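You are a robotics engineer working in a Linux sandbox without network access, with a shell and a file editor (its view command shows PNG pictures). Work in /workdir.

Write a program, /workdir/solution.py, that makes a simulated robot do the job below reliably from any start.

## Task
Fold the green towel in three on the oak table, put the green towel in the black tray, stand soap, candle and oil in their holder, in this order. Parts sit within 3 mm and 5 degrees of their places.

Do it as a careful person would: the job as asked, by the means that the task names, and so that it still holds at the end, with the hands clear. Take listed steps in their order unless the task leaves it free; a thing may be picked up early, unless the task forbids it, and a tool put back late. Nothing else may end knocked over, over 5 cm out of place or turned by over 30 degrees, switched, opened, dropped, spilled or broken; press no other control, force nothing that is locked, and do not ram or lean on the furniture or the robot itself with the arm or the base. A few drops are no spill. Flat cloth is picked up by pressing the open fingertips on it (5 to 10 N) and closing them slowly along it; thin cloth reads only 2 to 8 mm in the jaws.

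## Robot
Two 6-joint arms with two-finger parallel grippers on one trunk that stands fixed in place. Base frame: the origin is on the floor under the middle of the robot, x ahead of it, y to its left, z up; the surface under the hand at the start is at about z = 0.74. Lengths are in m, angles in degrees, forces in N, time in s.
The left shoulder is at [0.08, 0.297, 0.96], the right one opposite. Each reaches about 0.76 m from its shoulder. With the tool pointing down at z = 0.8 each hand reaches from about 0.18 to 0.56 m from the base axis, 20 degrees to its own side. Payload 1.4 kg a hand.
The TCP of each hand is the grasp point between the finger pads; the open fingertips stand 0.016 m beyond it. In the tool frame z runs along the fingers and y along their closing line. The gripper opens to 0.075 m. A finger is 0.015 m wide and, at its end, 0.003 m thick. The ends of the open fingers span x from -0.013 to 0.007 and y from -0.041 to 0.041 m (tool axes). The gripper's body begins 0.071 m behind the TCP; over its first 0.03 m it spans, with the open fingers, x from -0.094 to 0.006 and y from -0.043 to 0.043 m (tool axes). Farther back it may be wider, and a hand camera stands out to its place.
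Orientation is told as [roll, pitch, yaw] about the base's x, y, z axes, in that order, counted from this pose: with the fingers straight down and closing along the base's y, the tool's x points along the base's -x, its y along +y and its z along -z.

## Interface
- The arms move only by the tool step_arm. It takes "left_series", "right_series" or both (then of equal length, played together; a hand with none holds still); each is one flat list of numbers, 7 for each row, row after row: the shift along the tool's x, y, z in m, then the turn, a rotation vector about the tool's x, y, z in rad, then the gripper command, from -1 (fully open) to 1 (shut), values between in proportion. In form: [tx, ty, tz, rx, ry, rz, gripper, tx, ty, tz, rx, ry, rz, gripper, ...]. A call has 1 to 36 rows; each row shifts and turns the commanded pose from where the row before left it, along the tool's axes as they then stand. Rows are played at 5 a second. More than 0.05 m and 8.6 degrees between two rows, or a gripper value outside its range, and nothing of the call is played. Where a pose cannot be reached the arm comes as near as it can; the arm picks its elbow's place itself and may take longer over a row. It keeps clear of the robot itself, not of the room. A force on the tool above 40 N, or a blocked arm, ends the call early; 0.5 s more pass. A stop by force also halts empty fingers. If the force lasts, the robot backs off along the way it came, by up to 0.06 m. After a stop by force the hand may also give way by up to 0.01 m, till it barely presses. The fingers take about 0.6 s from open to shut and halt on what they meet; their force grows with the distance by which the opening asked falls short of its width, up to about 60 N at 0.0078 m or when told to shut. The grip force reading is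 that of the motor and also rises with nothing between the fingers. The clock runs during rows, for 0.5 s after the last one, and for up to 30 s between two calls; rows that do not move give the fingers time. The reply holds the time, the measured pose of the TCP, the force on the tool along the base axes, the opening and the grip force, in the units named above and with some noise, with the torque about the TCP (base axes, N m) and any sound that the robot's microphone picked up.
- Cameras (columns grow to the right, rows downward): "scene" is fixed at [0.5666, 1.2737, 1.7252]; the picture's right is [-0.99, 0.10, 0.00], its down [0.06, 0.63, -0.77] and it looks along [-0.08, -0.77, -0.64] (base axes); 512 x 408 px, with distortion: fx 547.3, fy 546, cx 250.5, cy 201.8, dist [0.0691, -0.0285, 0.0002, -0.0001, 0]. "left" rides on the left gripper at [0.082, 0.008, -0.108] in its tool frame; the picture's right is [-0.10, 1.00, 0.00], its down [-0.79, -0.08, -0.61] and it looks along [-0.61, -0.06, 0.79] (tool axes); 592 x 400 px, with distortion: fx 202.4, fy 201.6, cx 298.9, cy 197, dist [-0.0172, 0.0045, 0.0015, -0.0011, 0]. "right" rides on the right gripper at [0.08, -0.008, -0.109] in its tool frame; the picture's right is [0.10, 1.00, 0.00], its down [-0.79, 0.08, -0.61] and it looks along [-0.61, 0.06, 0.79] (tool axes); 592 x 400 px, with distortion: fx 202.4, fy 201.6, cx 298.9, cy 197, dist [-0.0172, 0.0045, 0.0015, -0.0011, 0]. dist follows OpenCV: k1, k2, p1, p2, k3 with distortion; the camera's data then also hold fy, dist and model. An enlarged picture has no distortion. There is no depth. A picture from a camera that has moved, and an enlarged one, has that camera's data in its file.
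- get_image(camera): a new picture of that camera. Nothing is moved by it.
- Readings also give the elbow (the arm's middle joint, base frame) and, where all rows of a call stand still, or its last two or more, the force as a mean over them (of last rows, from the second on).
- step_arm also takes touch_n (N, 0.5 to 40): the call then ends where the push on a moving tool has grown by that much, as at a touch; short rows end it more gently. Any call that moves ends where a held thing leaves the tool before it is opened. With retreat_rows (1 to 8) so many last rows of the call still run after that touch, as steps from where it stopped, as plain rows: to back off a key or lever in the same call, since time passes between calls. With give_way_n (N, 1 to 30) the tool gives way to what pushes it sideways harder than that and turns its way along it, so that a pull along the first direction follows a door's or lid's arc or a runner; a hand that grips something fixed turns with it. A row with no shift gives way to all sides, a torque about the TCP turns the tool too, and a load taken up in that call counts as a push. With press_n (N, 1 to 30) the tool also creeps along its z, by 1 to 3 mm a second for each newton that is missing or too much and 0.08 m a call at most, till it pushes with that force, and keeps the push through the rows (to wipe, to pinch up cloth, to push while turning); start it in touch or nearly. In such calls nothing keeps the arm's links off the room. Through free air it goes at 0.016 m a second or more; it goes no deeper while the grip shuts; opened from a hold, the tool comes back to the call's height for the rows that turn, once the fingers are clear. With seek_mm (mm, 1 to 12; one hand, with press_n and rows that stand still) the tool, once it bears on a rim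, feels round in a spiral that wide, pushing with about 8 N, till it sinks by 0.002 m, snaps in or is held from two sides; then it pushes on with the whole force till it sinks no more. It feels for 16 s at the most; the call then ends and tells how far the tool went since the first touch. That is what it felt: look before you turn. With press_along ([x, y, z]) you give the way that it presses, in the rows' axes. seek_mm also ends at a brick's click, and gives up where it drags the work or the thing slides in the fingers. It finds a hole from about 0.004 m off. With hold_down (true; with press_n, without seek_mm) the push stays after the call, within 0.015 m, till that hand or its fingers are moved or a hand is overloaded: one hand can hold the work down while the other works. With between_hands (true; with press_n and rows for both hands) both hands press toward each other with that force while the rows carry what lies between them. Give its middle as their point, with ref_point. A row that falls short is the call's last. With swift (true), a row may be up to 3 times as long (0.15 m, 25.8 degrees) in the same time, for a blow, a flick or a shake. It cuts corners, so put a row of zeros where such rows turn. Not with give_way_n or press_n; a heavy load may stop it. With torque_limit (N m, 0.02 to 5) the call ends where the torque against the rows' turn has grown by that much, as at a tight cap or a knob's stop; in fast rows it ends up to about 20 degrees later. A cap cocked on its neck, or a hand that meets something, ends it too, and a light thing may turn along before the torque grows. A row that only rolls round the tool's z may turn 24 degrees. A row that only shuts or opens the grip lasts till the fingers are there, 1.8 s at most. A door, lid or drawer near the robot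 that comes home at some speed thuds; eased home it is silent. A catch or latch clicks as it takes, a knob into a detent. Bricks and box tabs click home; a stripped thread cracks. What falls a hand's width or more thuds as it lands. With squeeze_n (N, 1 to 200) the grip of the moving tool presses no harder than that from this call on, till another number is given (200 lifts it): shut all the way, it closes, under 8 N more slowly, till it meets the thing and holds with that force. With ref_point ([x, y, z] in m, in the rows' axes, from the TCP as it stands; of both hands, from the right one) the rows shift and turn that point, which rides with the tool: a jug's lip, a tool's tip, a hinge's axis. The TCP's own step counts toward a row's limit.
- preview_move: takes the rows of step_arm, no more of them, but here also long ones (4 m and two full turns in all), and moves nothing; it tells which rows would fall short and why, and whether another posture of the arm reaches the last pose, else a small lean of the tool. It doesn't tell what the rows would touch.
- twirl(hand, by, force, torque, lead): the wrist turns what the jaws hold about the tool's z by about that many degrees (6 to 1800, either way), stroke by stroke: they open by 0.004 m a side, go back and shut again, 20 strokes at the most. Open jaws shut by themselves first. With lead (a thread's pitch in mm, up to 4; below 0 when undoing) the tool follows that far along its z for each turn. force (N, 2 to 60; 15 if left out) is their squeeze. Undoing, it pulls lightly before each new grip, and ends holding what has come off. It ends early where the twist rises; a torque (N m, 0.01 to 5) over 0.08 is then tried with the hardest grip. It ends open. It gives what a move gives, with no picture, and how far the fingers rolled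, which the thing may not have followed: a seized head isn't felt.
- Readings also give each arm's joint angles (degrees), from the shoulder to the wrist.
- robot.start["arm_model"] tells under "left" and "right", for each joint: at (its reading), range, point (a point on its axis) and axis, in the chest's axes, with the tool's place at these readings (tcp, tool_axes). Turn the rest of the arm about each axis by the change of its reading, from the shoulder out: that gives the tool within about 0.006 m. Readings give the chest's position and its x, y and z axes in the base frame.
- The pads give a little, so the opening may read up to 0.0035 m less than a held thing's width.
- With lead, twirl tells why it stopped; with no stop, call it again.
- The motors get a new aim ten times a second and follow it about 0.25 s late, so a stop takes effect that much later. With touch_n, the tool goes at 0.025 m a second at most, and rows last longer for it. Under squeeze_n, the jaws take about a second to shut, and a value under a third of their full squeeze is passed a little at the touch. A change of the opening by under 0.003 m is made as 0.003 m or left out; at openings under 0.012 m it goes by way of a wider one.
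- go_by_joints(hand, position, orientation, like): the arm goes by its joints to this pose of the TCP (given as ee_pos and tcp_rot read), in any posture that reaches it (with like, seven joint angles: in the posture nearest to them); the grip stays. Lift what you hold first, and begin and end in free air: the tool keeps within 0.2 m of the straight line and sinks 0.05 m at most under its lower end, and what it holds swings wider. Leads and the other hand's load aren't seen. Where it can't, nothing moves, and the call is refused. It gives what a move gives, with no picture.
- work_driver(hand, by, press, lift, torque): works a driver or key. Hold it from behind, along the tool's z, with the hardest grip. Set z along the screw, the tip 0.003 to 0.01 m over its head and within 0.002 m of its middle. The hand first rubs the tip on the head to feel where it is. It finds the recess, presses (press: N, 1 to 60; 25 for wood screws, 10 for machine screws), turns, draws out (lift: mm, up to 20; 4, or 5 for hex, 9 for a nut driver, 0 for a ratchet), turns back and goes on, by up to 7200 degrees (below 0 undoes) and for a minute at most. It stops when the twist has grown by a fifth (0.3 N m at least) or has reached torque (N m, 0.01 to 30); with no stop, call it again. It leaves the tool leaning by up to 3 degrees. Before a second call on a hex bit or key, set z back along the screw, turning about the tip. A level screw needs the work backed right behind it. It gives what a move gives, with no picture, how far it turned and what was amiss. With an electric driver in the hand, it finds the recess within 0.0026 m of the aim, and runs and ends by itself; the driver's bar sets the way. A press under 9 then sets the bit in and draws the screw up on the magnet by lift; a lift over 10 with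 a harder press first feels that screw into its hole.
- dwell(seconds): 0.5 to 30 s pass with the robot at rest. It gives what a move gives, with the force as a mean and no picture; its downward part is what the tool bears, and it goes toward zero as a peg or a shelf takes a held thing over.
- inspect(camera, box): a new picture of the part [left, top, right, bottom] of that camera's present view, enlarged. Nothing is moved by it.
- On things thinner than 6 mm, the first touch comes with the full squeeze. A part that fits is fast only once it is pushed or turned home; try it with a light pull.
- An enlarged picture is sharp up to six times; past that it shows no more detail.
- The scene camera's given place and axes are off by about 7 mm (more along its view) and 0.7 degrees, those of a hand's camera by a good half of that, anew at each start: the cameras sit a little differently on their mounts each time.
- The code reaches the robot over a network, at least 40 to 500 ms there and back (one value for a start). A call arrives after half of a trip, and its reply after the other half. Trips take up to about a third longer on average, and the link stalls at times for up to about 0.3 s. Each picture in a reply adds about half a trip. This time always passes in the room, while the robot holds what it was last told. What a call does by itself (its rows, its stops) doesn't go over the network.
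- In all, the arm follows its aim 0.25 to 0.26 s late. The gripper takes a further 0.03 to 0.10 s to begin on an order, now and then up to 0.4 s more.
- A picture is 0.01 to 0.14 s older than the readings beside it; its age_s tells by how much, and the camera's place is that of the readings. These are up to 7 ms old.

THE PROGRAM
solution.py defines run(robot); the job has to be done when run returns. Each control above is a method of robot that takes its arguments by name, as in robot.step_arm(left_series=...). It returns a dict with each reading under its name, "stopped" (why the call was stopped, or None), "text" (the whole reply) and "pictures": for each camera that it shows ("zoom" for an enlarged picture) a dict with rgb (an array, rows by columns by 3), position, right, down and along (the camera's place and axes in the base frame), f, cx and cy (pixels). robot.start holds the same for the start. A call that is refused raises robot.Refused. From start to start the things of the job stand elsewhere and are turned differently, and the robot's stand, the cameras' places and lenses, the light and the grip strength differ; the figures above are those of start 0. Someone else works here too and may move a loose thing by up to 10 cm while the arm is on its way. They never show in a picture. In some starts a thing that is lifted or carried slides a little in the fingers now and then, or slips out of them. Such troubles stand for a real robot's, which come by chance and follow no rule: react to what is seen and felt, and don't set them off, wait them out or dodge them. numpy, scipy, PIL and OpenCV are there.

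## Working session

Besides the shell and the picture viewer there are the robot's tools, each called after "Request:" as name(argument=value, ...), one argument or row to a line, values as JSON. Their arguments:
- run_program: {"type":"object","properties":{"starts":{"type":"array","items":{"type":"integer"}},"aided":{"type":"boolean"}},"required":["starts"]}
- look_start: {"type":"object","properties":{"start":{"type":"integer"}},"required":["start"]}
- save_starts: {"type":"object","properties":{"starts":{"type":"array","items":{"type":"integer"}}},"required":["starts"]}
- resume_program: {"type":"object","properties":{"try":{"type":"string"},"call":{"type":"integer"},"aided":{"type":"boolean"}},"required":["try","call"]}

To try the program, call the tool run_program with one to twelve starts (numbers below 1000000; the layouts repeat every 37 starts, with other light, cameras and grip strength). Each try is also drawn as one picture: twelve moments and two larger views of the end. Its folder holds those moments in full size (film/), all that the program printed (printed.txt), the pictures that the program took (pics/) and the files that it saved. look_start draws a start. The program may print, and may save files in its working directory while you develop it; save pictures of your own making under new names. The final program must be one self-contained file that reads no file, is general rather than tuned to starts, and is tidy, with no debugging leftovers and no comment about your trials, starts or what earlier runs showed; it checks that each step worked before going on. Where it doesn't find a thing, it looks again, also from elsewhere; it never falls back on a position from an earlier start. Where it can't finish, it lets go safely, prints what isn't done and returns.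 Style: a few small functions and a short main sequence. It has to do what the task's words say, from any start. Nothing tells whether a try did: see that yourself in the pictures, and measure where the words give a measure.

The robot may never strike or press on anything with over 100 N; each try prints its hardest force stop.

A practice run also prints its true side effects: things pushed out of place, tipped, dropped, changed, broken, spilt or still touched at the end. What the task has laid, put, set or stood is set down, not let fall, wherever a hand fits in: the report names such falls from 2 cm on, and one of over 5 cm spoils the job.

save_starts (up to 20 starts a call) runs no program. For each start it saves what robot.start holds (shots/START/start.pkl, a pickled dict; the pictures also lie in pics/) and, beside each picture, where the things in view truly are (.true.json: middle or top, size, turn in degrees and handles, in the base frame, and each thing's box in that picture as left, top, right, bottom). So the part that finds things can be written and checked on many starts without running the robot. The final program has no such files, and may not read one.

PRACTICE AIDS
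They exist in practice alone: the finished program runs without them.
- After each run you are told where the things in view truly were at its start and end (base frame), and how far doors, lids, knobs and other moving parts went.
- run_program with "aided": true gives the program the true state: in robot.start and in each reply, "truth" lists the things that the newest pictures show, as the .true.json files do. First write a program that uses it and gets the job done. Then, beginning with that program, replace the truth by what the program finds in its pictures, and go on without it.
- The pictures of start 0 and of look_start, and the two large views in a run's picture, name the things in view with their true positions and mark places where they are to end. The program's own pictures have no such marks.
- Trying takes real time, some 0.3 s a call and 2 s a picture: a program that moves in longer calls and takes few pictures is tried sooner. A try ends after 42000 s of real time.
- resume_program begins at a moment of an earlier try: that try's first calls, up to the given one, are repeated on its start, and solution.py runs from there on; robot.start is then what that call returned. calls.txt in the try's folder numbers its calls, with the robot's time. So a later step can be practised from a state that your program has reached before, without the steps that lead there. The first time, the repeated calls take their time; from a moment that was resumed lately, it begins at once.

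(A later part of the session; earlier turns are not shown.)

```bash
cd /workdir && cat dev/p5_towel.py dev/dbg.py dev/x4.py dev/build.sh dev/show.py dev/off.py; for s in 12 19 26; do tail -n 8 runs/016_start$s/log.txt | cut -c1-250; done
```

```text
# ---------------------------------------------------------------- seeing cloth

LENGTH, WIDTH = 0.5, 0.3
GRAIN = 0.002
Tip = namedtuple("Tip", "point inward bluntness")


def disc(radius):
    line = np.arange(-int(radius), int(radius) + 1)
    return (np.hypot(*np.meshgrid(line, line)) <= radius).astype(np.uint8)


def hidden_by_arms(cell, view):
    image = view.hidden.astype(np.uint8)
    for arm in cell.arms:
        balls = arm.balls(arm.T)[:10 if arm is view.source else None]
        for ball in balls[apply(inverse(view.T), balls[:, :3])[:, 2] > 0.1]:
            middle = np.clip(view.pixels(ball[:3]), -1e4, 1e4).astype(int).tolist()
            cv2.circle(image, middle, int(ball[3] * view.scale(ball[:3])), 1, -1)
    return image


class Plan:
    """The towel seen from above: the part of the table that is covered by it in every view that shows that part."""

    def __init__(self, cell, views, middle, half=0.4):
        self.views, self.T = views, pose(at(middle, TABLE + 0.004))
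        self.grid = plan_grid(self.T, half, GRAIN)
        green, cream, bare = np.zeros((3, *self.grid.shape[:2]), bool)
        for view in views:
            pixels = view.pixels(self.grid)
            shown = view.shows(pixels, 1) & (sample(hidden_by_arms(cell, view), pixels) < 0.5)
            is_green, is_cream = (sample(view.mask(colour), pixels) > 0.5 for colour in ("towel", "hem"))
            green, cream = green | shown & is_green, cream | shown & is_cream
            bare |= shown & ~is_green & ~is_cream
        self.unseen = ~(green | cream | bare)
        green &= outside(cell.table.T, TABLE_SIZE, self.grid) < 0.005
        cream &= (outside(cell.holder.T, HOLDER_SIZE, self.grid) > 0.005) & (cv2.dilate(green.astype(np.uint8), disc(11)) > 0)
        cloth = cv2.morphologyEx(((green | cream) & ~bare).astype(np.uint8), cv2.MORPH_CLOSE, disc(2))
        loops = cv2.findContours(cv2.morphologyEx(cloth, cv2.MORPH_OPEN, disc(1)), cv2.RETR_EXTERNAL, cv2.CHAIN_APPROX_NONE)[0]
        self.loop = max(loops, key=cv2.contourArea)[:, 0] if loops else np.zeros((1, 2), np.int32)
        self.mask = cv2.fillPoly(0 * cloth, [self.loop], 1) > 0
        self.area = self.mask.sum() * GRAIN ** 2
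        self.outline = self.grid[tuple(self.loop.T[::-1])]

    def cell_of(self, point):
        return (np.asarray(point) - self.grid[0, 0])[..., :2] / GRAIN

    @cached_property
    def tips(self):
        """The points of the outline that stick out, the sharpest first."""
        kernel, places = disc(0.03 / GRAIN), tuple(self.loop.T[::-1])
        offsets = np.meshgrid(*[np.arange(len(kernel)) - len(kernel) // 2] * 2)
        share, dx, dy = (cv2.filter2D((self.mask | self.unseen).astype(np.float32), -1, kernel * weight / kernel.sum())[places]
                         for weight in (1, *offsets))
        tips = []
        for i in np.argsort(share):
            if share[i] < 0.4 and all(norm(self.outline[i] - tip.point) > 0.04 for tip in tips):
                tips.append(Tip(self.outline[i], unit([dx[i], dy[i], 0]), float(share[i])))
        return tips


def look_down(cell, arm, point, height=0.3, toward=None):
    """Take a hand over a point of the table, short of it, and look at it."""
    toward = arm.bearing(point) if toward is None else toward
    for back in np.arange(0.0, 0.4, 0.02):
        T = looking_at(at(point, TABLE), at(point, TABLE + height) - back * heading(toward), toward)
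        if arm.slack(T) > 8:
            travel({arm: T}, rest=1)
            return arm.look()
    raise Failed(f"the {arm.name} hand cannot look at the towel")


# ---------------------------------------------------------------- handling cloth

PAD = np.array([-0.003, 0.0, TIP])


def yaw_of(T):
    """How far a tool is turned about its own axis, counted as if it pointed straight down."""
    axis = np.cross(T[:3, 2], -UP)
    return azimuth(-turn(unit(axis) * np.arccos(np.clip(-T[2, 2], -1, 1))) @ T[:3, 0])


def carry(routes, yaws=None, step=0.035, rest=0):
    """Lead the fingertips of one hand, or of both in step, through lists of points; the hands lean as they must."""
    paths = {}
    for arm, route in routes.items():
        route = [arm.tip] + list(route)
        points = np.vstack([np.linspace(a, b, 7)[1:] for a, b in zip(route, route[1:])])
        start = wrap(yaw_of(arm.T) - arm.bearing(arm.tip))
        end = start if yaws is None else wrap(yaws[arm] - arm.bearing(points[-1]))
        turns = np.interp(np.arange(len(points)), [-1, min(11, len(points) - 1)], [start, end])
        paths[arm] = [arm.leaning(point, arm.bearing(point) + np.clip(twist, -1.85, 1.85)) for point, twist in zip(points, turns)]
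        if any(T is None for T in paths[arm]):
            raise Failed(f"the {arm.name} hand cannot reach along its way")
    move(paths, step=step, rest=rest)


def pinch_pose(arm, point, yaw, leeway=0):
    """A pose with both fingertips level on a point, turned about as asked; None if there is none in reach."""
    choices = []
    for twist, flip, tilt in product(range(-leeway, leeway + 1, 15), (0, np.pi), range(-36, 37, 4)):
        T = pose(point, tool(yaw + flip + rad(twist), rad(tilt))) @ pose(-PAD)
        if arm.slack(T) > 8:
            choices.append((abs(tilt) + abs(twist) / 4 + abs(joints_for(arm.shoulder, T)[0][5]), T))
    return min(choices, key=lambda entry: entry[0])[1] if choices else None


def pinch(arms_poses, opening=0.045, force=7):
    """Press the open fingertips on the cloth and close them slowly along it."""
    for arm in arms_poses:
        arm.opening = opening
    travel({arm: shifted(T, 0.03 * UP) for arm, T in arms_poses.items()})
    move({arm: [shifted(T, 0.006 * UP)] for arm, T in arms_poses.items()}, step=0.012, rest=1)
    openings = [opening] * 5 + list(np.linspace(opening, 0, 10)[1:]) + [0, 0]
    for arm in arms_poses:
        play({arm: [(arm.read @ pose([0.0006 * (i % 2 == 0), 0, 0]), value) for i, value in enumerate(openings)]}, press_n=force)
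        arm.opening = 0


def let_go(*arms):
    set_jaws(arms, 0.04)
    move({arm: [over_things(arm.T)] for arm in arms})


# ---------------------------------------------------------------- opening the towel

HANG = np.array([0.43, 0.0, 1.48])
LOW_END = 0.93


def level_pose(arm, point, toward):
    """The pose with the TCP at a point and the fingers toward an azimuth, as nearly level as the arm allows."""
    poses = (pose(point, tool(toward, tilt)) for tilt in rad(range(90, 40, -2)))
    return next((T for T in poses if arm.slack(T) > 8), None)


def hanging_cloth(cell, views, top):
    """The points of the space under a hand that lie by green in at least two views, and far from it in none."""
    line = np.arange(-0.14, 0.141, 0.004)
    space = np.stack(np.meshgrid(top[0] + line, top[1] + line, np.arange(LOW_END - 0.08, top[2] - 0.1, 0.004), indexing="ij"), -1)
    votes = np.zeros(space.shape[:3])
    for view in views:
        pixels = view.pixels(space.reshape(len(line), -1, 3))
        shown = hidden_by_arms(cell, view) == 0
        green = cv2.morphologyEx((view.mask("towel") & shown).astype(np.uint8), cv2.MORPH_OPEN, disc(1))
        near = cv2.dilate(green, disc(0.008 * view.scale(at(top, LOW_END)) + 0.5)) > 0
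        votes += sample(np.where(near, 1, -10 * shown), pixels).reshape(votes.shape)
    labels, count = ndimage.label(votes > 1.5, np.ones((3, 3, 3)))
    if not count:
        raise Failed("no towel hangs from the hand")
    return space[labels == np.argmax(np.bincount(labels.ravel())[1:]) + 1]


def lowest_tip(cell, arm, top):
    """Look at the hanging towel from several sides; returns its lowest tip and the points that it fills."""
    views = []
    for toward in rad([-30, -55, -80]) * arm.side:
        move({arm: arm.arc(level_pose(arm, at(top, LOW_END + 0.03) - 0.18 * heading(toward), toward))}, rest=1)
        views.append(arm.look())
    points = hanging_cloth(cell, views + [cell.scene.look()], top)
    lowest = points[np.argmin(points[:, 2])]
    tip = at(points[(points[:, 2] < lowest[2] + 0.01) & (np.linalg.norm(points - lowest, axis=1) < 0.04)].mean(0), lowest[2])
    for v in views[::2]:
        im = img8(v); cv2.circle(im, tuple(v.pixels(tip).astype(int)), 5, (255, 255, 255)); shot(im[:330, 90:500].copy(), 'side')
    return tip, points


def take_lowest(cell, holder):
    """Take the lowest tip of the towel that hangs from one hand with the other; returns the span between them."""
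    arm = cell.other(holder)
    arm.opening = WIDEST
    tip, points = lowest_tip(cell, arm, holder.tip)
    if tip[2] > LOW_END + 0.04:
        carry({holder: [holder.tip + (LOW_END - tip[2]) * UP]}, rest=3)
        tip, points = lowest_tip(cell, arm, holder.tip)
    near = points[np.linalg.norm(points - tip, axis=1) < 0.06]
    grip = at(near[near[:, 2] < tip[2] + 0.02].mean(0), tip[2] + 0.022)
    sheet, bulk = unit(at(near.mean(0) - tip, 0)), points[points[:, 2] < tip[2] + 0.13].mean(0) - tip
    log('lowest', tip, sheet, bulk); corners(cell)
    toward = max(arm.bearing(tip) + rad(np.arange(-45, 21, 5)) * arm.side, key=lambda toward: (
        heading(toward) @ bulk + 0.04 * abs(heading(toward) @ sheet) + 0.1 * level_pose(arm, grip, toward)[2, 2]))
    move({arm: arm.arc(level_pose(arm, grip - 0.11 * heading(toward) - 0.01 * UP, toward))})
    move({arm: [level_pose(arm, grip - back * heading(toward), toward) for back in (0.06, 0.03, 0)]}, step=0.02)
    settle(arm, level_pose(arm, grip, toward), 0.003)
    handshot(arm, 'jaws'); log('toward', round(np.degrees(toward)))
    set_jaws([arm], 0, 6)
    handshot(arm, 'shut')
    return norm(arm.T[:3, 3] - holder.tip)


def inward_yaws(cell, twist):
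    return {arm: arm.bearing(HANG) - arm.side * twist for arm in cell.arms}


def swap(cell, holder, span):
    """Raise the lower hand and lower the upper one, which then lets go."""
    arm = cell.other(holder)
    ways = [0.43 * span * np.array([0, arm.side * np.sin(angle), -np.cos(angle)]) for angle in rad([30, 75, 120, 160])]
    middles = np.linspace((arm.tip + holder.tip) / 2, HANG - ways[-1], 5)[1:]
    carry({arm: middles + ways, holder: middles - ways}, inward_yaws(cell, rad(100)))
    set_jaws([holder], WIDEST)
    carry({holder: [holder.tip - 0.1 * heading(holder.bearing(holder.tip)) + [0, 0.05 * holder.side, 0]]})


# ---- development harness (not part of the final program)
import sys, time, pickle, traceback, os
np.set_printoptions(precision=3, suppress=True, linewidth=220)
NAMES={'table':'oak table','tray':'black tray','holder':'stone holder','soap':'guest soap','candle':'votive candle','oil':'bath oil','towel':'green towel'}
class Spy:
    def __init__(s, robot):
        s.r, s.start, s.Refused, s.n, s.truth, s.t0 = robot, robot.start, robot.Refused, 0, {}, time.time()
        s.note(robot.start)
    def note(s, r):
        for t in r.get('truth', []) or []: s.truth[t['name']] = t
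    def __getattr__(s, name):
        def call(**kw):
            t = time.time(); r = getattr(s.r, name)(**kw); s.n += 1; s.note(r)
            if 'time' in r and 'left_ee_pos' in r:
                arms = [a for a in ('left', 'right') if a + '_series' in kw]
                extra = [l for l in r['text'].split('\n') if not l.startswith(('left', 'right', 'chest', 'time', 'stopped'))]
                print('  #%d t=%.0f/%.0f' % (s.n, r['time'], time.time() - s.t0), *['%s%d %s w%.1f F%s' % (a[0].upper(), len(kw[a + '_series']) // 7, np.array(r[a + '_ee_pos']), 1000 * r[a + '_grip_width'], np.round(r[a + '_ft_force']).astype(int)) for a in arms],
                      {k: v for k, v in kw.items() if 'series' not in k} or '', (r['stopped'] or '')[:110], extra or '')
            return r
        return call
def log(*a): print(*a)
def save_state(cell, tag):
    d = dict(n=cell.robot.n, read=[a.read[:3, 3] for a in cell.arms], first=cell.scene.first, errors=[c.errors for c in (cell.left, cell.right, cell.scene)], things={k: t.T for k, t in cell.things.items()},
             opening=[a.opening for a in cell.arms], start=cell.robot.start, extra=getattr(cell, 'extra', {}))
    pickle.dump(d, open('state_%s.pkl' % tag, 'wb')); print('STATE', tag, 'call', cell.robot.n)
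def load_state(robot, tag):
    """Find the saved state that belongs to this resumed moment."""
    import glob
    now = robot.start
    for f in sorted(glob.glob('/workdir/runs/*/state_%s.pkl' % tag), reverse=True):
        d = pickle.load(open(f, 'rb'))
        if 'read' not in d or max(norm(p - now[a + '_ee_pos']) for p, a in zip(d['read'], ('left', 'right'))) > 0.0006: continue
        print('loaded', f)
        robot.start = d['start']; cell = Cell(robot); robot.n = d['n']
        for c, e in zip((cell.left, cell.right, cell.scene), d['errors']): c.errors = e
        for k, T in d['things'].items(): cell.things[k].T = T
        for a, o in zip(cell.arms, d['opening']): a.take(now); a.opening = o
        cell.extra = d['extra']
        return cell
def truth(cell, name):
    return cell.robot.truth.get(NAMES[name])
def mine(cell, p):
    """True points in the calibrated frame."""
    return apply(upright(0, cell.scene.errors[6]), p)
def report_things(cell):
    for n, t in cell.things.items():
        k = truth(cell, n) or (cell.robot.truth.get('guest tray') if n == 'tray' else None)
        if k and t.T is not None:
            print('   ', n, ((t.T[:2, 3] - mine(cell, k.get('centre', k.get('top')))[:2]) * 1000).round(1),
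                  round(wrap(np.degrees(azimuth(t.T[:3, 0]) - cell.scene.errors[6]) - k['yaw'] - (90 if n in ('table', 'tray') else 0), 360 if n == 'holder' else 180), 1))
def img8(v): return np.ascontiguousarray((np.clip(v.rgb if hasattr(v, 'rgb') else v, 0, 1) * 255).astype(np.uint8))
SHOT = [0]
def shot(im, tag):
    SHOT[0] += 1; cv2.imwrite('dbg_%02d_%s.png' % (SHOT[0], tag), (im if getattr(im, 'dtype', 0) == np.uint8 else img8(im))[..., ::-1])
def run(robot):
    sys.stdout = open('log.txt', 'w', buffering=1)
    try: experiment(Spy(robot))
    except Exception: traceback.print_exc(file=sys.stdout); print('EXC', file=sys.stderr)
def corners(cell, tag=None, c=None, size=0.36):
    v = cell.scene.look()
    t = truth(cell, 'towel')
    k = mine(cell, np.array(t['own_corners'])) if t else np.zeros((0, 3))
    if t: print('TOWEL', tag, k.round(3).tolist(), t['lies_open'], t['top_z'])
    if tag:
        m = mine(cell, t['centre']) if c is None else np.array(c)
        z = cell.scene.zoom(v, [m + d for d in ring(size, 0, count=8) * 0.8] + [m + [0, 0, 0.1]]); im = img8(z)
        for i, p in enumerate(z.pixels(k)): cv2.putText(im, str(i), tuple(np.clip(p, -999, 999).astype(int)), 0, 0.5, (255, 0, 0), 1)
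        shot(im, tag)
    return k
def handshot(arm, tag):
    shot(img8(arm.look())[:300, 100:490].copy(), tag)
def show_plan(cell, plan, tag, marks=()):
    """Top view: robot at the bottom, its left on the left."""
    v = plan.views[-1]; im = img8(sample(v.rgb, v.pixels(plan.grid)))
    cv2.drawContours(im, cv2.findContours(plan.mask.astype(np.uint8), cv2.RETR_LIST, cv2.CHAIN_APPROX_NONE)[0], -1, (0, 0, 255), 1)
    px = lambda p: tuple(int(round(a)) for a in plan.cell_of(p))
    for tip in plan.tips: cv2.line(im, px(tip.point), px(tip.point + 0.03 * tip.inward), (0, 255, 255), 1)
    for p in marks: cv2.circle(im, px(p), 7, (255, 255, 255), 1)
    t = truth(cell, 'towel')
    if t:
        for i, p in enumerate(mine(cell, np.array(t['own_corners']))): cv2.circle(im, px(p), 2, (255, 0, 0) if p[2] < 0.76 else (255, 0, 255), -1)
    shot(np.ascontiguousarray(im.transpose(1, 0, 2)[::-1, ::-1]), tag)
exec_ = None
def tip_pose(arm, tip, inset=0.018):
    return pinch_pose(arm, tip.point + inset * tip.inward, azimuth(tip.inward), 90)
def site_of(cell):
    y0 = cell.tray.points[:, 1].max(); y1 = min(t.points[:, 1].min() for n, t in cell.things.items() if n not in ('table', 'tray'))
    print('corridor', y0, y1)
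    return np.clip(0, y0 + 0.17, max(y1 - 0.18, y0 + 0.15)) if y1 - y0 > 0.33 else y1 - 0.18
def pick_heap(cell):
    L, R = cell.arms
    scene = cell.scene.look(); plan = Plan(cell, [scene], cell.table.T[:3, 3], 0.6); m = plan.grid[plan.mask].mean(0)
    plan = Plan(cell, [cell.scene.zoom(scene, m + ring(0.25, 0)), look_down(cell, R, m)], m, 0.25)
    tip = min((t for t in plan.tips if tip_pose(R, t) is not None), key=lambda t: t.bluntness + 0.5 * (1 + tip_pose(R, t)[2, 2]))
    show_plan(cell, plan, 'heap', [tip.point])
    pinch({R: tip_pose(R, tip)})
    carry({R: [R.tip + 0.06 * UP, at(m, 1.0), at(m, 1.2), HANG]}, {R: R.bearing(HANG)}, rest=2)
def tauten(cell, n=10):
    L, R = cell.arms; pulls = []
    for i in range(n):
        r = cell.robot.step_arm(left_series=[*(L.read[:3, :3].T @ [0, 0.005, 0]), 0, 0, 0, 1] + [0, 0, 0, 0, 0, 0, 1], right_series=[*(R.read[:3, :3].T @ [0, -0.005, 0]), 0, 0, 0, 1] + [0, 0, 0, 0, 0, 0, 1])
        L.take(r); R.take(r); pulls.append((r['right_ft_force'][1] - r['left_ft_force'][1]) / 2)
        print('span %.3f pull %.1f' % (norm(L.tip - R.tip), pulls[-1]))
        if pulls[-1] > min(pulls) + 3.5: break
    return norm(L.tip - R.tip)
def top_plan(cell, middle, half=0.3):
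    park(cell.left); v = look_down(cell, cell.right, middle, 0.34); park(cell.right)
    scene = cell.scene.look()
    return Plan(cell, [v, cell.scene.zoom(scene, at(middle, TABLE) + ring(half, 0))], middle, half)
def flaps(cell, span, ys):
    L, R = cell.arms
    a = np.array([0.33, ys + 0.16, 1.1]); b = a - [0, span, 0]
    carry({L: [(L.tip + a) / 2 + [0, 0.03, 0], a], R: [(R.tip + b) / 2, b]}, {L: rad(-90), R: rad(70)}, rest=1)
    corners(cell); span -= 0.01
    way = [(0.33, 1.08), (0.34, 1.0), (0.43, 0.88), (0.5, 0.81), (0.54, 0.765)]
    carry({L: [[x, a[1], z] for x, z in way], R: [[x, a[1] - span, max(z, 0.78)] for x, z in way]}, step=0.025)
    A = L.tip
    let_go(L, R)
    plan = top_plan(cell, [0.45, ys - 0.03, 0])
    for t in plan.tips: print('tip', t.point, round(norm(t.point - A), 3), round(t.bluntness, 2))
    tips = [min(plan.tips, key=lambda t: norm(t.point - p)) for p in (A + [0, 0.03, 0], A + [-0.19, -0.16, 0])]
    show_plan(cell, plan, 'flaps', [t.point for t in tips]); corners(cell)
    save_state(cell, 'flaps')
    return tips
def edge_pose(arm, tip, yaw, inset=0.018):
    point = tip.point + inset * tip.inward; choices = []
    for twist, tilt in product(range(-60, 61, 15), range(-36, 37, 4)):
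        T = pose(point, tool(yaw + rad(twist), rad(tilt))) @ pose(-PAD)
        if arm.slack(T) > 8: choices.append((abs(tilt) + abs(twist) / 3, T))
    return min(choices, key=lambda e: e[0])[1]
def first_fold(cell, tips, ys, x0=0.27):
    L, R = cell.arms
    pinch({a: edge_pose(a, t, np.clip(azimuth(t.inward), -1.6, 1.6)) for a, t in zip(cell.arms, tips)}); handshot(L, 'A'); handshot(R, 'B')
    w = 0.115; yaws = {L: rad(-50), R: rad(50)}
    carry({a: [a.tip + 0.05 * UP, [0.42, ys + a.side * w, 1.0], [x0 + 0.03, ys + a.side * w, 1.29]] for a in cell.arms}, yaws, rest=2)
    w = tauten(cell, 8) / 2 - 0.005
    corners(cell, 'hang2', [0.33, ys, 1.0], 0.4)
    way = [(x0 - 0.02, 1.25), (x0 + 0.06, 1.19), (x0 + 0.2, 1.04), (x0 + 0.31, 0.92), (x0 + 0.33, 0.89)]
    carry({a: [[x, ys + a.side * w, z] for x, z in way] for a in cell.arms}, yaws, step=0.025)
    k = corners(cell); x0 = np.sort(k[:, 0])[:2].mean()
    way = [(x0 + 0.29, 0.86), (x0 + 0.22, 0.80), (x0 + 0.19, 0.755)]
    carry({a: [[x, ys + a.side * w, z] for x, z in way] for a in cell.arms}, yaws, step=0.02)
    let_go(L, R)
    plan = top_plan(cell, [0.44, ys, 0])
    tips = [min(plan.tips, key=lambda t: norm(t.point - [x0, ys + s * 0.145, TABLE])) for s in (1, -1)]
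    show_plan(cell, plan, 'fold1', [t.point for t in tips]); corners(cell)
    save_state(cell, 'fold1')
    return tips
def experiment(robot):
    cell = Cell(robot)
    get_bearings(cell); report_things(cell); save_state(cell, 'cal')
    ys = site_of(cell)
    pick_heap(cell); holder = cell.right
    for i in range(5):
        span = take_lowest(cell, holder); print('SPAN', round(span, 3), cell.other(holder).width)
        if cell.other(holder).width < 0.001: continue
        if span > 0.49: break
        swap(cell, holder, span); holder = cell.other(holder)
    first_fold(cell, first_fold(cell, flaps(cell, span, ys), ys), ys)
#!/bin/bash
cd /workdir; cat dev/p[0-9]_*.py dev/dbg.py dev/$1.py > solution.py; python -m py_compile solution.py
import sys,glob,os,fnmatch
from PIL import Image, ImageDraw
# usage: show.py run[,run] 'pattern[,pattern]' w [cols] -> tmp/a.png ; one row per start
runs=sys.argv[1].split(',');pats=sys.argv[2].split(',');w=int(sys.argv[3]);cols=int(sys.argv[4]) if len(sys.argv)>4 else 99
rows=[]
for r in runs:
    for d in sorted(glob.glob('/workdir/runs/%s*'%(r.zfill(3) if r.isdigit() else r))):
        fs=[f for f in sorted(glob.glob(d+'/dbg_*.png')) if any(fnmatch.fnmatch(os.path.basename(f)[4:-4].split('_',1)[1],p) for p in pats)]
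        rows+=[fs[i:i+cols] for i in range(0,len(fs),cols)]
h=int(w*0.8);W=Image.new('RGB',(w*max(map(len,rows)),h*len(rows)))
for j,fs in enumerate(rows):
  for k,f in enumerate(fs):
    im=Image.open(f).convert('RGB');s=min(w/im.width,h/im.height);im=im.resize((int(im.width*s),int(im.height*s)),Image.LANCZOS);ImageDraw.Draw(im).text((3,3),f.split('/')[3].replace('start','s')+' '+os.path.basename(f)[4:-4],fill=(255,255,0));W.paste(im,(w*k,h*j))
W.save('/workdir/tmp/a.png');print(W.size)
# offline helpers
import glob
exec(''.join(open(f).read() for f in sorted(glob.glob('/workdir/dev/p[0-9]_*.py'))))
import pickle,json,time,sys
from PIL import Image
np.set_printoptions(precision=3,suppress=True,linewidth=220)
NAMES={'table':'oak table','tray':'black tray','holder':'stone holder','soap':'guest soap','candle':'votive candle','oil':'bath oil','towel':'green towel'}
def load(d):
    out=[]
    with open(d+'/dump.pkl','rb') as f:
        while True:
            try: out.append(pickle.load(f))
            except EOFError: return out
class Fake:
    def __init__(s,start): s.start=start
def img(v): return np.ascontiguousarray((np.clip(v.rgb,0,1)*255).astype(np.uint8))
def sheet(ims,cols,w,path='/workdir/tmp/a.png'):
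    h=max(int(im.shape[0]*w/im.shape[1]) for im in ims);W=Image.new('RGB',(w*min(cols,len(ims)),h*((len(ims)+cols-1)//cols)))
    for k,im in enumerate(ims): W.paste(Image.fromarray(im).resize((w,int(im.shape[0]*w/im.shape[1])),Image.LANCZOS),(w*(k%cols),h*(k//cols)))
    W.save(path)
def draw(im,v,pts,col=(0,255,255),closed=True):
    cv2.polylines(im,[(np.clip(v.pixels(pts),-1e4,1e4)*16).round().astype(np.int32)],closed,col,1,cv2.LINE_AA,4)
def true_things(truth):
    th=new_things();tr={t['name']:t for t in truth}
    for n,t in th.items():
        k=tr.get(NAMES[n]) or (tr.get('guest tray') if n=='tray' else None)
        if k: t.T=upright(at(k.get('centre',k.get('top')),TABLE),rad(k['yaw']+(90 if n in('table','tray') else 0)))
    return th
def picture(f):
    p=json.load(open(f[:-4]+'.json'));p['rgb']=np.asarray(Image.open(f).convert('RGB'));return p
def fake_cell(st): return Cell(Fake(pickle.load(open(f'/workdir/shots/{st}/start.pkl','rb'))))
def run_cell(d,tag='cal'):
    s=pickle.load(open(f'{d}/state_{tag}.pkl','rb')); c=Cell(Fake(s['start']))
    for cam,e in zip((c.left,c.right,c.scene),s['errors']): cam.errors=e
    for k,T in s['things'].items(): c.things[k].T=T
    return c
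    travel({arm: shifted(T, 0.03 * UP) for arm, T in arms_poses.items()})
    ~~~~~~^^^^^^^^^^^^^^^^^^^^^^^^^^^^^^^^^^^^^^^^^^^^^^^^^^^^^^^^^^^^^^^
  File "solution.py", line 798, in travel
    move({arm: way_to(arm, T) for arm, T in goals.items()}, step=0.045, rest=rest)
    ~~~~^^^^^^^^^^^^^^^^^^^^^^^^^^^^^^^^^^^^^^^^^^^^^^^^^^^^^^^^^^^^^^^^^^^^^^^^^^
  File "solution.py", line 456, in move
    raise Failed(f"the {arm.name} hand did not get where it was sent")
<run_path>.Failed: the right hand did not get where it was sent
    travel(goals)
    ~~~~~~^^^^^^^
  File "solution.py", line 798, in travel
    move({arm: way_to(arm, T) for arm, T in goals.items()}, step=0.045, rest=rest)
    ~~~~^^^^^^^^^^^^^^^^^^^^^^^^^^^^^^^^^^^^^^^^^^^^^^^^^^^^^^^^^^^^^^^^^^^^^^^^^^
  File "solution.py", line 456, in move
    raise Failed(f"the {arm.name} hand did not get where it was sent")
<run_path>.Failed: the left hand did not get where it was sent
    travel({arm: shifted(T, 0.03 * UP) for arm, T in arms_poses.items()})
    ~~~~~~^^^^^^^^^^^^^^^^^^^^^^^^^^^^^^^^^^^^^^^^^^^^^^^^^^^^^^^^^^^^^^^
  File "solution.py", line 798, in travel
    move({arm: way_to(arm, T) for arm, T in goals.items()}, step=0.045, rest=rest)
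    ~~~~^^^^^^^^^^^^^^^^^^^^^^^^^^^^^^^^^^^^^^^^^^^^^^^^^^^^^^^^^^^^^^^^^^^^^^^^^^
  File "solution.py", line 453, in move
    raise Failed("a move was stopped: " + stopped)
<run_path>.Failed: a move was stopped: stopped in row 24 (left hand): the arm was blocked (arm near the other arm); the commanded pose is now the measured one
```

```bash
cd /workdir && for s in 12 3 19 24 16; do echo == $s; grep -E '^  #' runs/016_start$s/log.txt | tail -n 4 | cut -c1-260; grep -E 'File|Failed' runs/016_start$s/log.txt | sed 's/.*in //' | tr '\n' ' '; echo; done; python dev/show.py 16 'heap,jaws,shut,flaps,A,B,hang2,fold1' 200
```

```text
== 12
  #47 t=70/79 R18 [ 0.317 -0.077  0.925] w75.0 F[4 1 0]   
  #49 t=76/84 R23 [ 0.02  -0.543  1.026] w75.0 F[ 2  3 -3]   
  #58 t=95/131 R19 [ 0.413 -0.089  1.043] w75.0 F[-2 -1 -1]   
  #60 t=99/136 R18 [ 0.546 -0.129  0.93 ] w45.0 F[-5 -2 -1]   
run experiment pick_heap pinch travel move     raise Failed(f"the {arm.name} hand did not get where it was sent") <run_path>.Failed: the right hand did not get where it was sent 
== 3
  #47 t=70/78 R11 [ 0.522 -0.102  0.929] w75.0 F[-4 -1  0]   
  #49 t=75/84 R23 [ 0.02  -0.545  1.026] w75.0 F[ 0  2 -3]   
  #58 t=94/129 R19 [ 0.403 -0.083  1.045] w75.0 F[-3 -3 -3]   
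  #60 t=98/133 R14 [0.412 0.032 0.911] w45.1 F[0 0 1]   
run experiment pick_heap pinch travel move     raise Failed(f"the {arm.name} hand did not get where it was sent") <run_path>.Failed: the right hand did not get where it was sent 
== 19
  #82 t=137/269 L18 [0.559 0.152 0.794] w3.7 F[-9  2  1] R18 [ 0.547 -0.373  0.8  ] w4.0 F[5 3 0]   
  #83 t=138/278 L4 [0.556 0.159 0.794] w39.7 F[ 7 -2  0] R4 [ 0.544 -0.381  0.8  ] w40.0 F[ 2 -1 -1]   
  #84 t=140/284 L3 [0.56  0.161 0.889] w39.7 F[ 0  0 -2] R3 [ 0.544 -0.382  0.893] w40.0 F[-5  0 -1]   
  #85 t=141/285 L23 [0.565 0.227 0.915] w39.7 F[ 6  0 -1]   
run experiment flaps top_plan park travel move     raise Failed(f"the {arm.name} hand did not get where it was sent") <run_path>.Failed: the left hand did not get where it was sent 
== 24
  #82 t=144/336 L18 [0.551 0.154 0.786] w4.8 F[-8  2  0] R18 [ 0.538 -0.396  0.801] w7.8 F[-8  2  1]   
  #83 t=152/361 L4 [0.551 0.151 0.785] w39.9 F[ 6 -2 -1] R4 [ 0.538 -0.4    0.8  ] w39.8 F[-2  0 -1]   
  #84 t=153/366 L3 [0.549 0.158 0.887] w39.9 F[-7  3 -1] R3 [ 0.539 -0.399  0.886] w39.8 F[-1  0 -1]   
  #85 t=154/367 L23 [0.549 0.157 0.887] w39.9 F[-4  2 -2]   
run experiment flaps top_plan park travel move     raise Failed(f"the {arm.name} hand did not get where it was sent") <run_path>.Failed: the left hand did not get where it was sent 
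== 16
  #80 t=157/327 L17 [0.536 0.151 0.782] w3.5 F[-9  0  0] R17 [ 0.517 -0.41   0.802] w3.5 F[-7  5  0]   
  #81 t=159/333 L4 [0.535 0.16  0.783] w39.4 F[-1  1  0] R4 [ 0.517 -0.416  0.803] w39.8 F[-2  0  0]   
  #82 t=160/338 L3 [0.522 0.165 0.881] w39.4 F[ 7 -2  0] R3 [ 0.517 -0.416  0.892] w39.8 F[-8  2 -2]   
  #83 t=161/338 L23 [0.526 0.222 0.903] w39.4 F[ 5 -1  0]   
run experiment flaps top_plan park travel move     raise Failed(f"the {arm.name} hand did not get where it was sent") <run_path>.Failed: the left hand did not get where it was sent 
(1600, 960)
```

View /workdir/tmp/a.png

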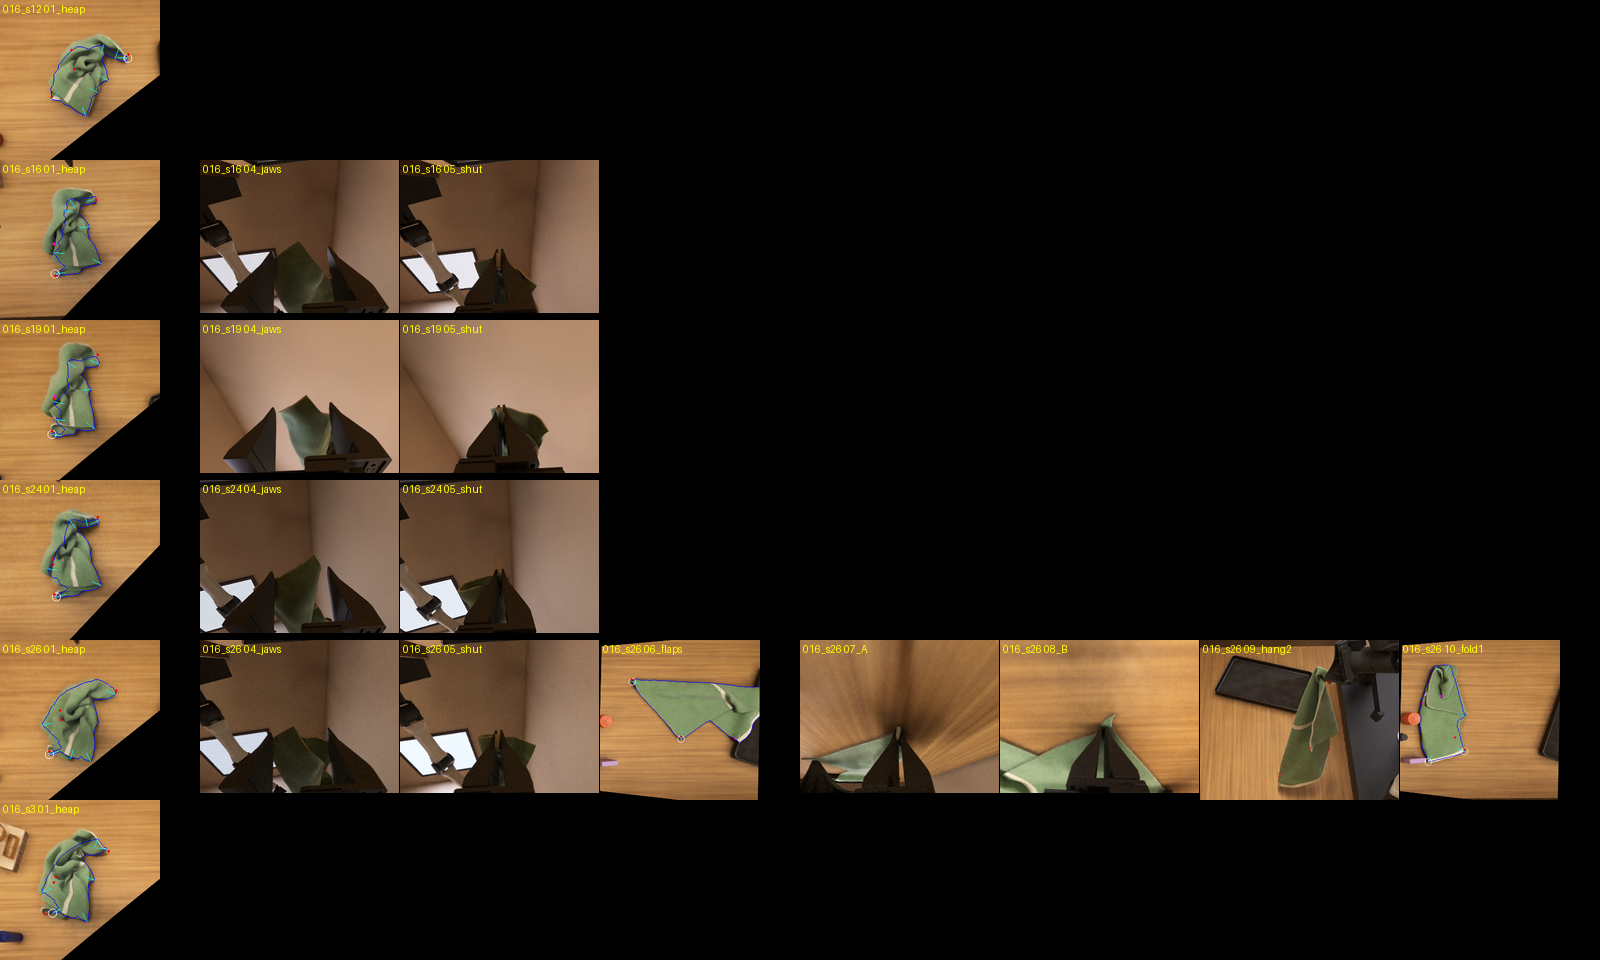

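```bash
cd /workdir && sed -n '/STATE flaps/,$p' runs/016_start26/log.txt | cut -c1-200 | head -40; cat > dev/t14.py <<'E'
exec(open('/workdir/dev/off.py').read())
import re
for st in (19,24,16,12,3):
    d=f'/workdir/runs/016_start{st}'
    print(st, open(d+'/calls.txt').read().split('\n')[-2][:300])
E
python dev/t14.py; ls runs/016_start19 | head -30
```

```text
STATE flaps call 91
  #92 t=154/315 L26 [0.599 0.133 0.799] w44.8 F[-3  0  1] R26 [ 0.404 -0.03   0.793] w44.5 F[-6 -3  0]   
  #93 t=155/318 L4 [0.597 0.133 0.772] w44.8 F[-1  0  2] R4 [ 0.404 -0.029  0.771] w44.5 F[0 0 0]   
  #94 t=160/338 L16 [0.596 0.124 0.762] w4.2 F[ 0  0 11] {'press_n': 7}  
  #95 t=165/365 R16 [ 0.405 -0.024  0.763] w5.5 F[-1 -2  3] {'press_n': 7} stopped in row 13 (right hand): the held thing left the tool; the commanded pose is now the measured one 
  #98 t=170/388 L25 [0.293 0.114 1.307] w4.0 F[-1  1 -5] R25 [ 0.298 -0.123  1.309] w0.0 F[0 0 3]   
  #99 t=171/391 L2 [0.293 0.12  1.306] w4.0 F[0 0 2] R2 [ 0.299 -0.128  1.311] w0.0 F[0 1 1]   
span 0.238 pull 0.5
  #100 t=172/395 L2 [0.293 0.125 1.307] w4.0 F[ 0 -2  1] R2 [ 0.299 -0.134  1.31 ] w0.0 F[0 2 4]   
span 0.248 pull 1.9
  #101 t=173/397 L2 [0.293 0.13  1.307] w4.0 F[0 0 3] R2 [ 0.299 -0.138  1.31 ] w0.0 F[1 1 2]   
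span 0.258 pull 0.9
  #102 t=174/400 L2 [0.293 0.135 1.306] w4.0 F[-1 -2  2] R2 [ 0.299 -0.143  1.311] w0.0 F[0 2 3]   
span 0.267 pull 2.1
  #103 t=175/403 L2 [0.293 0.14  1.307] w4.0 F[ 0 -1 -1] R2 [ 0.3   -0.148  1.311] w0.0 F[0 0 0]   
span 0.277 pull 0.6
  #104 t=176/406 L2 [0.293 0.145 1.306] w4.0 F[ 0 -2  2] R2 [ 0.299 -0.152  1.311] w0.0 F[-1  1 -2]   
span 0.287 pull 1.1
  #105 t=177/409 L2 [0.293 0.15  1.306] w4.0 F[ 0 -1 -2] R2 [ 0.299 -0.158  1.31 ] w0.0 F[1 2 2]   
span 0.297 pull 1.1
  #106 t=178/411 L2 [0.292 0.155 1.306] w4.0 F[1 0 4] R2 [ 0.299 -0.163  1.31 ] w0.0 F[ 0  2 -1]   
span 0.307 pull 1.1
TOWEL hang2 [[0.406, 0.095, 0.766], [0.242, 0.07, 0.869], [0.292, 0.165, 1.276], [0.323, 0.204, 1.057]] 0.1 1.306
  #109 t=184/433 L24 [0.616 0.141 0.924] w4.0 F[-4  1  0] R24 [ 0.608 -0.144  0.916] w0.0 F[7 4 1]   
TOWEL None [[0.375, 0.093, 0.743], [0.331, 0.056, 0.743], [0.598, 0.153, 0.906], [0.499, 0.216, 0.781]] 0.32 0.919
  #111 t=187/444 L10 [0.556 0.141 0.779] w4.0 F[-1  2  6] R10 [ 0.557 -0.146  0.776] w0.0 F[ 7  2 -1]   
  #112 t=203/495 L4 [0.55  0.137 0.776] w40.1 F[-4  2  1] R4 [ 0.557 -0.147  0.776] w40.0 F[ 5  2 -1]   
  #113 t=204/500 L3 [0.542 0.144 0.887] w40.1 F[-3  1  1] R3 [ 0.552 -0.151  0.893] w40.0 F[-4 -2  0]   
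  #114 t=209/503 L21 [0.023 0.557 1.029] w40.1 F[ 1  1 -1]   
  #115 t=212/504 R9 [ 0.329 -0.094  1.089] w40.0 F[3 2 3]   
  #117 t=216/508 R18 [ 0.011 -0.553  1.03 ] w40.0 F[ 0 -2  1]   
TOWEL None [[0.374, 0.093, 0.743], [0.331, 0.056, 0.743], [0.531, 0.148, 0.762], [0.502, 0.214, 0.778]] 0.34 0.796
STATE fold1 call 120
  #121 t=222/512 L27 [0.324 0.227 0.898] w45.1 F[ 0  1 -1] R27 [ 0.414 -0.003  0.915] w45.0 F[3 3 0]  stopped in row 24 (left hand): the arm was blocked (arm near the other arm); the commanded pose is
Traceback (most recent call last):
  File "solution.py", line 1141, in run
    try: experiment(Spy(robot))
         ~~~~~~~~~~^^^^^^^^^^^^
  File "solution.py", line 1243, in experiment
    first_fold(cell, first_fold(cell, flaps(cell, span, ys), ys), ys)
19 85 140.8 s step_arm
24 85 153.8 s step_arm
16 83 161.3 s step_arm
12 60 99.2 s step_arm
3 60 97.8 s step_arm
calls.txt
dbg_01_heap.png
dbg_02_side.png
dbg_03_side.png
dbg_04_jaws.png
dbg_05_shut.png
film
film.png
log.txt
pics
printed.txt
solution.py
state_cal.pkl
```

```bash
cd /workdir && cat dev/lay.py && python dev/lay.py
```

```text
exec(open('/workdir/dev/off.py').read())
ims=[]
for st in range(37):
    f=sorted(glob.glob(f'shots/{st}/pics/*scene*.true.json'))[0]; tr=json.load(open(f)); tr=tr if isinstance(tr,list) else tr['things']
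    th=true_things(tr); im=np.full((330,240,3),255,np.uint8)
    px=lambda p:(np.stack([(np.asarray(p)[...,0]+0.0)*230,(0.62-np.asarray(p)[...,1])*230],-1)).round().astype(np.int32)
    for y in (-.6,-.4,-.2,0,.2,.4): cv2.line(im,tuple(px([0,y])),tuple(px([1,y])),(225,225,225) if y else (170,170,255),1)
    for x in (.2,.4,.6,.8): cv2.line(im,tuple(px([x,1])),tuple(px([x,-1])),(225,225,225),1)
    for n,c in (('table',(200,140,60)),('tray',(0,0,0)),('holder',(120,120,120)),('soap',(200,80,200)),('candle',(255,60,0)),('oil',(0,0,255))):
        t=th[n]
        if t.T is not None: cv2.polylines(im,[px(apply(t.T,rectangle(t.size)))],True,c,2 if n!='table' else 1)
    t=[k for k in tr if k['name']=='green towel'][0]; cv2.circle(im,tuple(px(t['centre'])),25,(0,160,0),1)
    for s in (1,-1): cv2.circle(im,tuple(px([0.06,0.3*s])),int(0.65*230),(200,230,230),1)
    cv2.putText(im,str(st),(5,20),0,0.7,(255,0,0),2); ims.append(im)
    if st==0: print(t)
sheet(ims,8,240)
{'name': 'green towel', 'centre': [0.533, 0.028, 0.769], 'corners': [[0.413, 0.082, 0.757], [0.448, -0.051, 0.765], [0.664, -0.047, 0.743], [0.644, 0.045, 0.743]], 'top_z': 0.815, 'own_corners': [[0.424, 0.092, 0.748], [0.53, 0.086, 0.743], [0.664, -0.047, 0.743], [0.528, 0.089, 0.75]], 'lies_open': 0.19, 'box': [177, 172, 266, 212]}
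```

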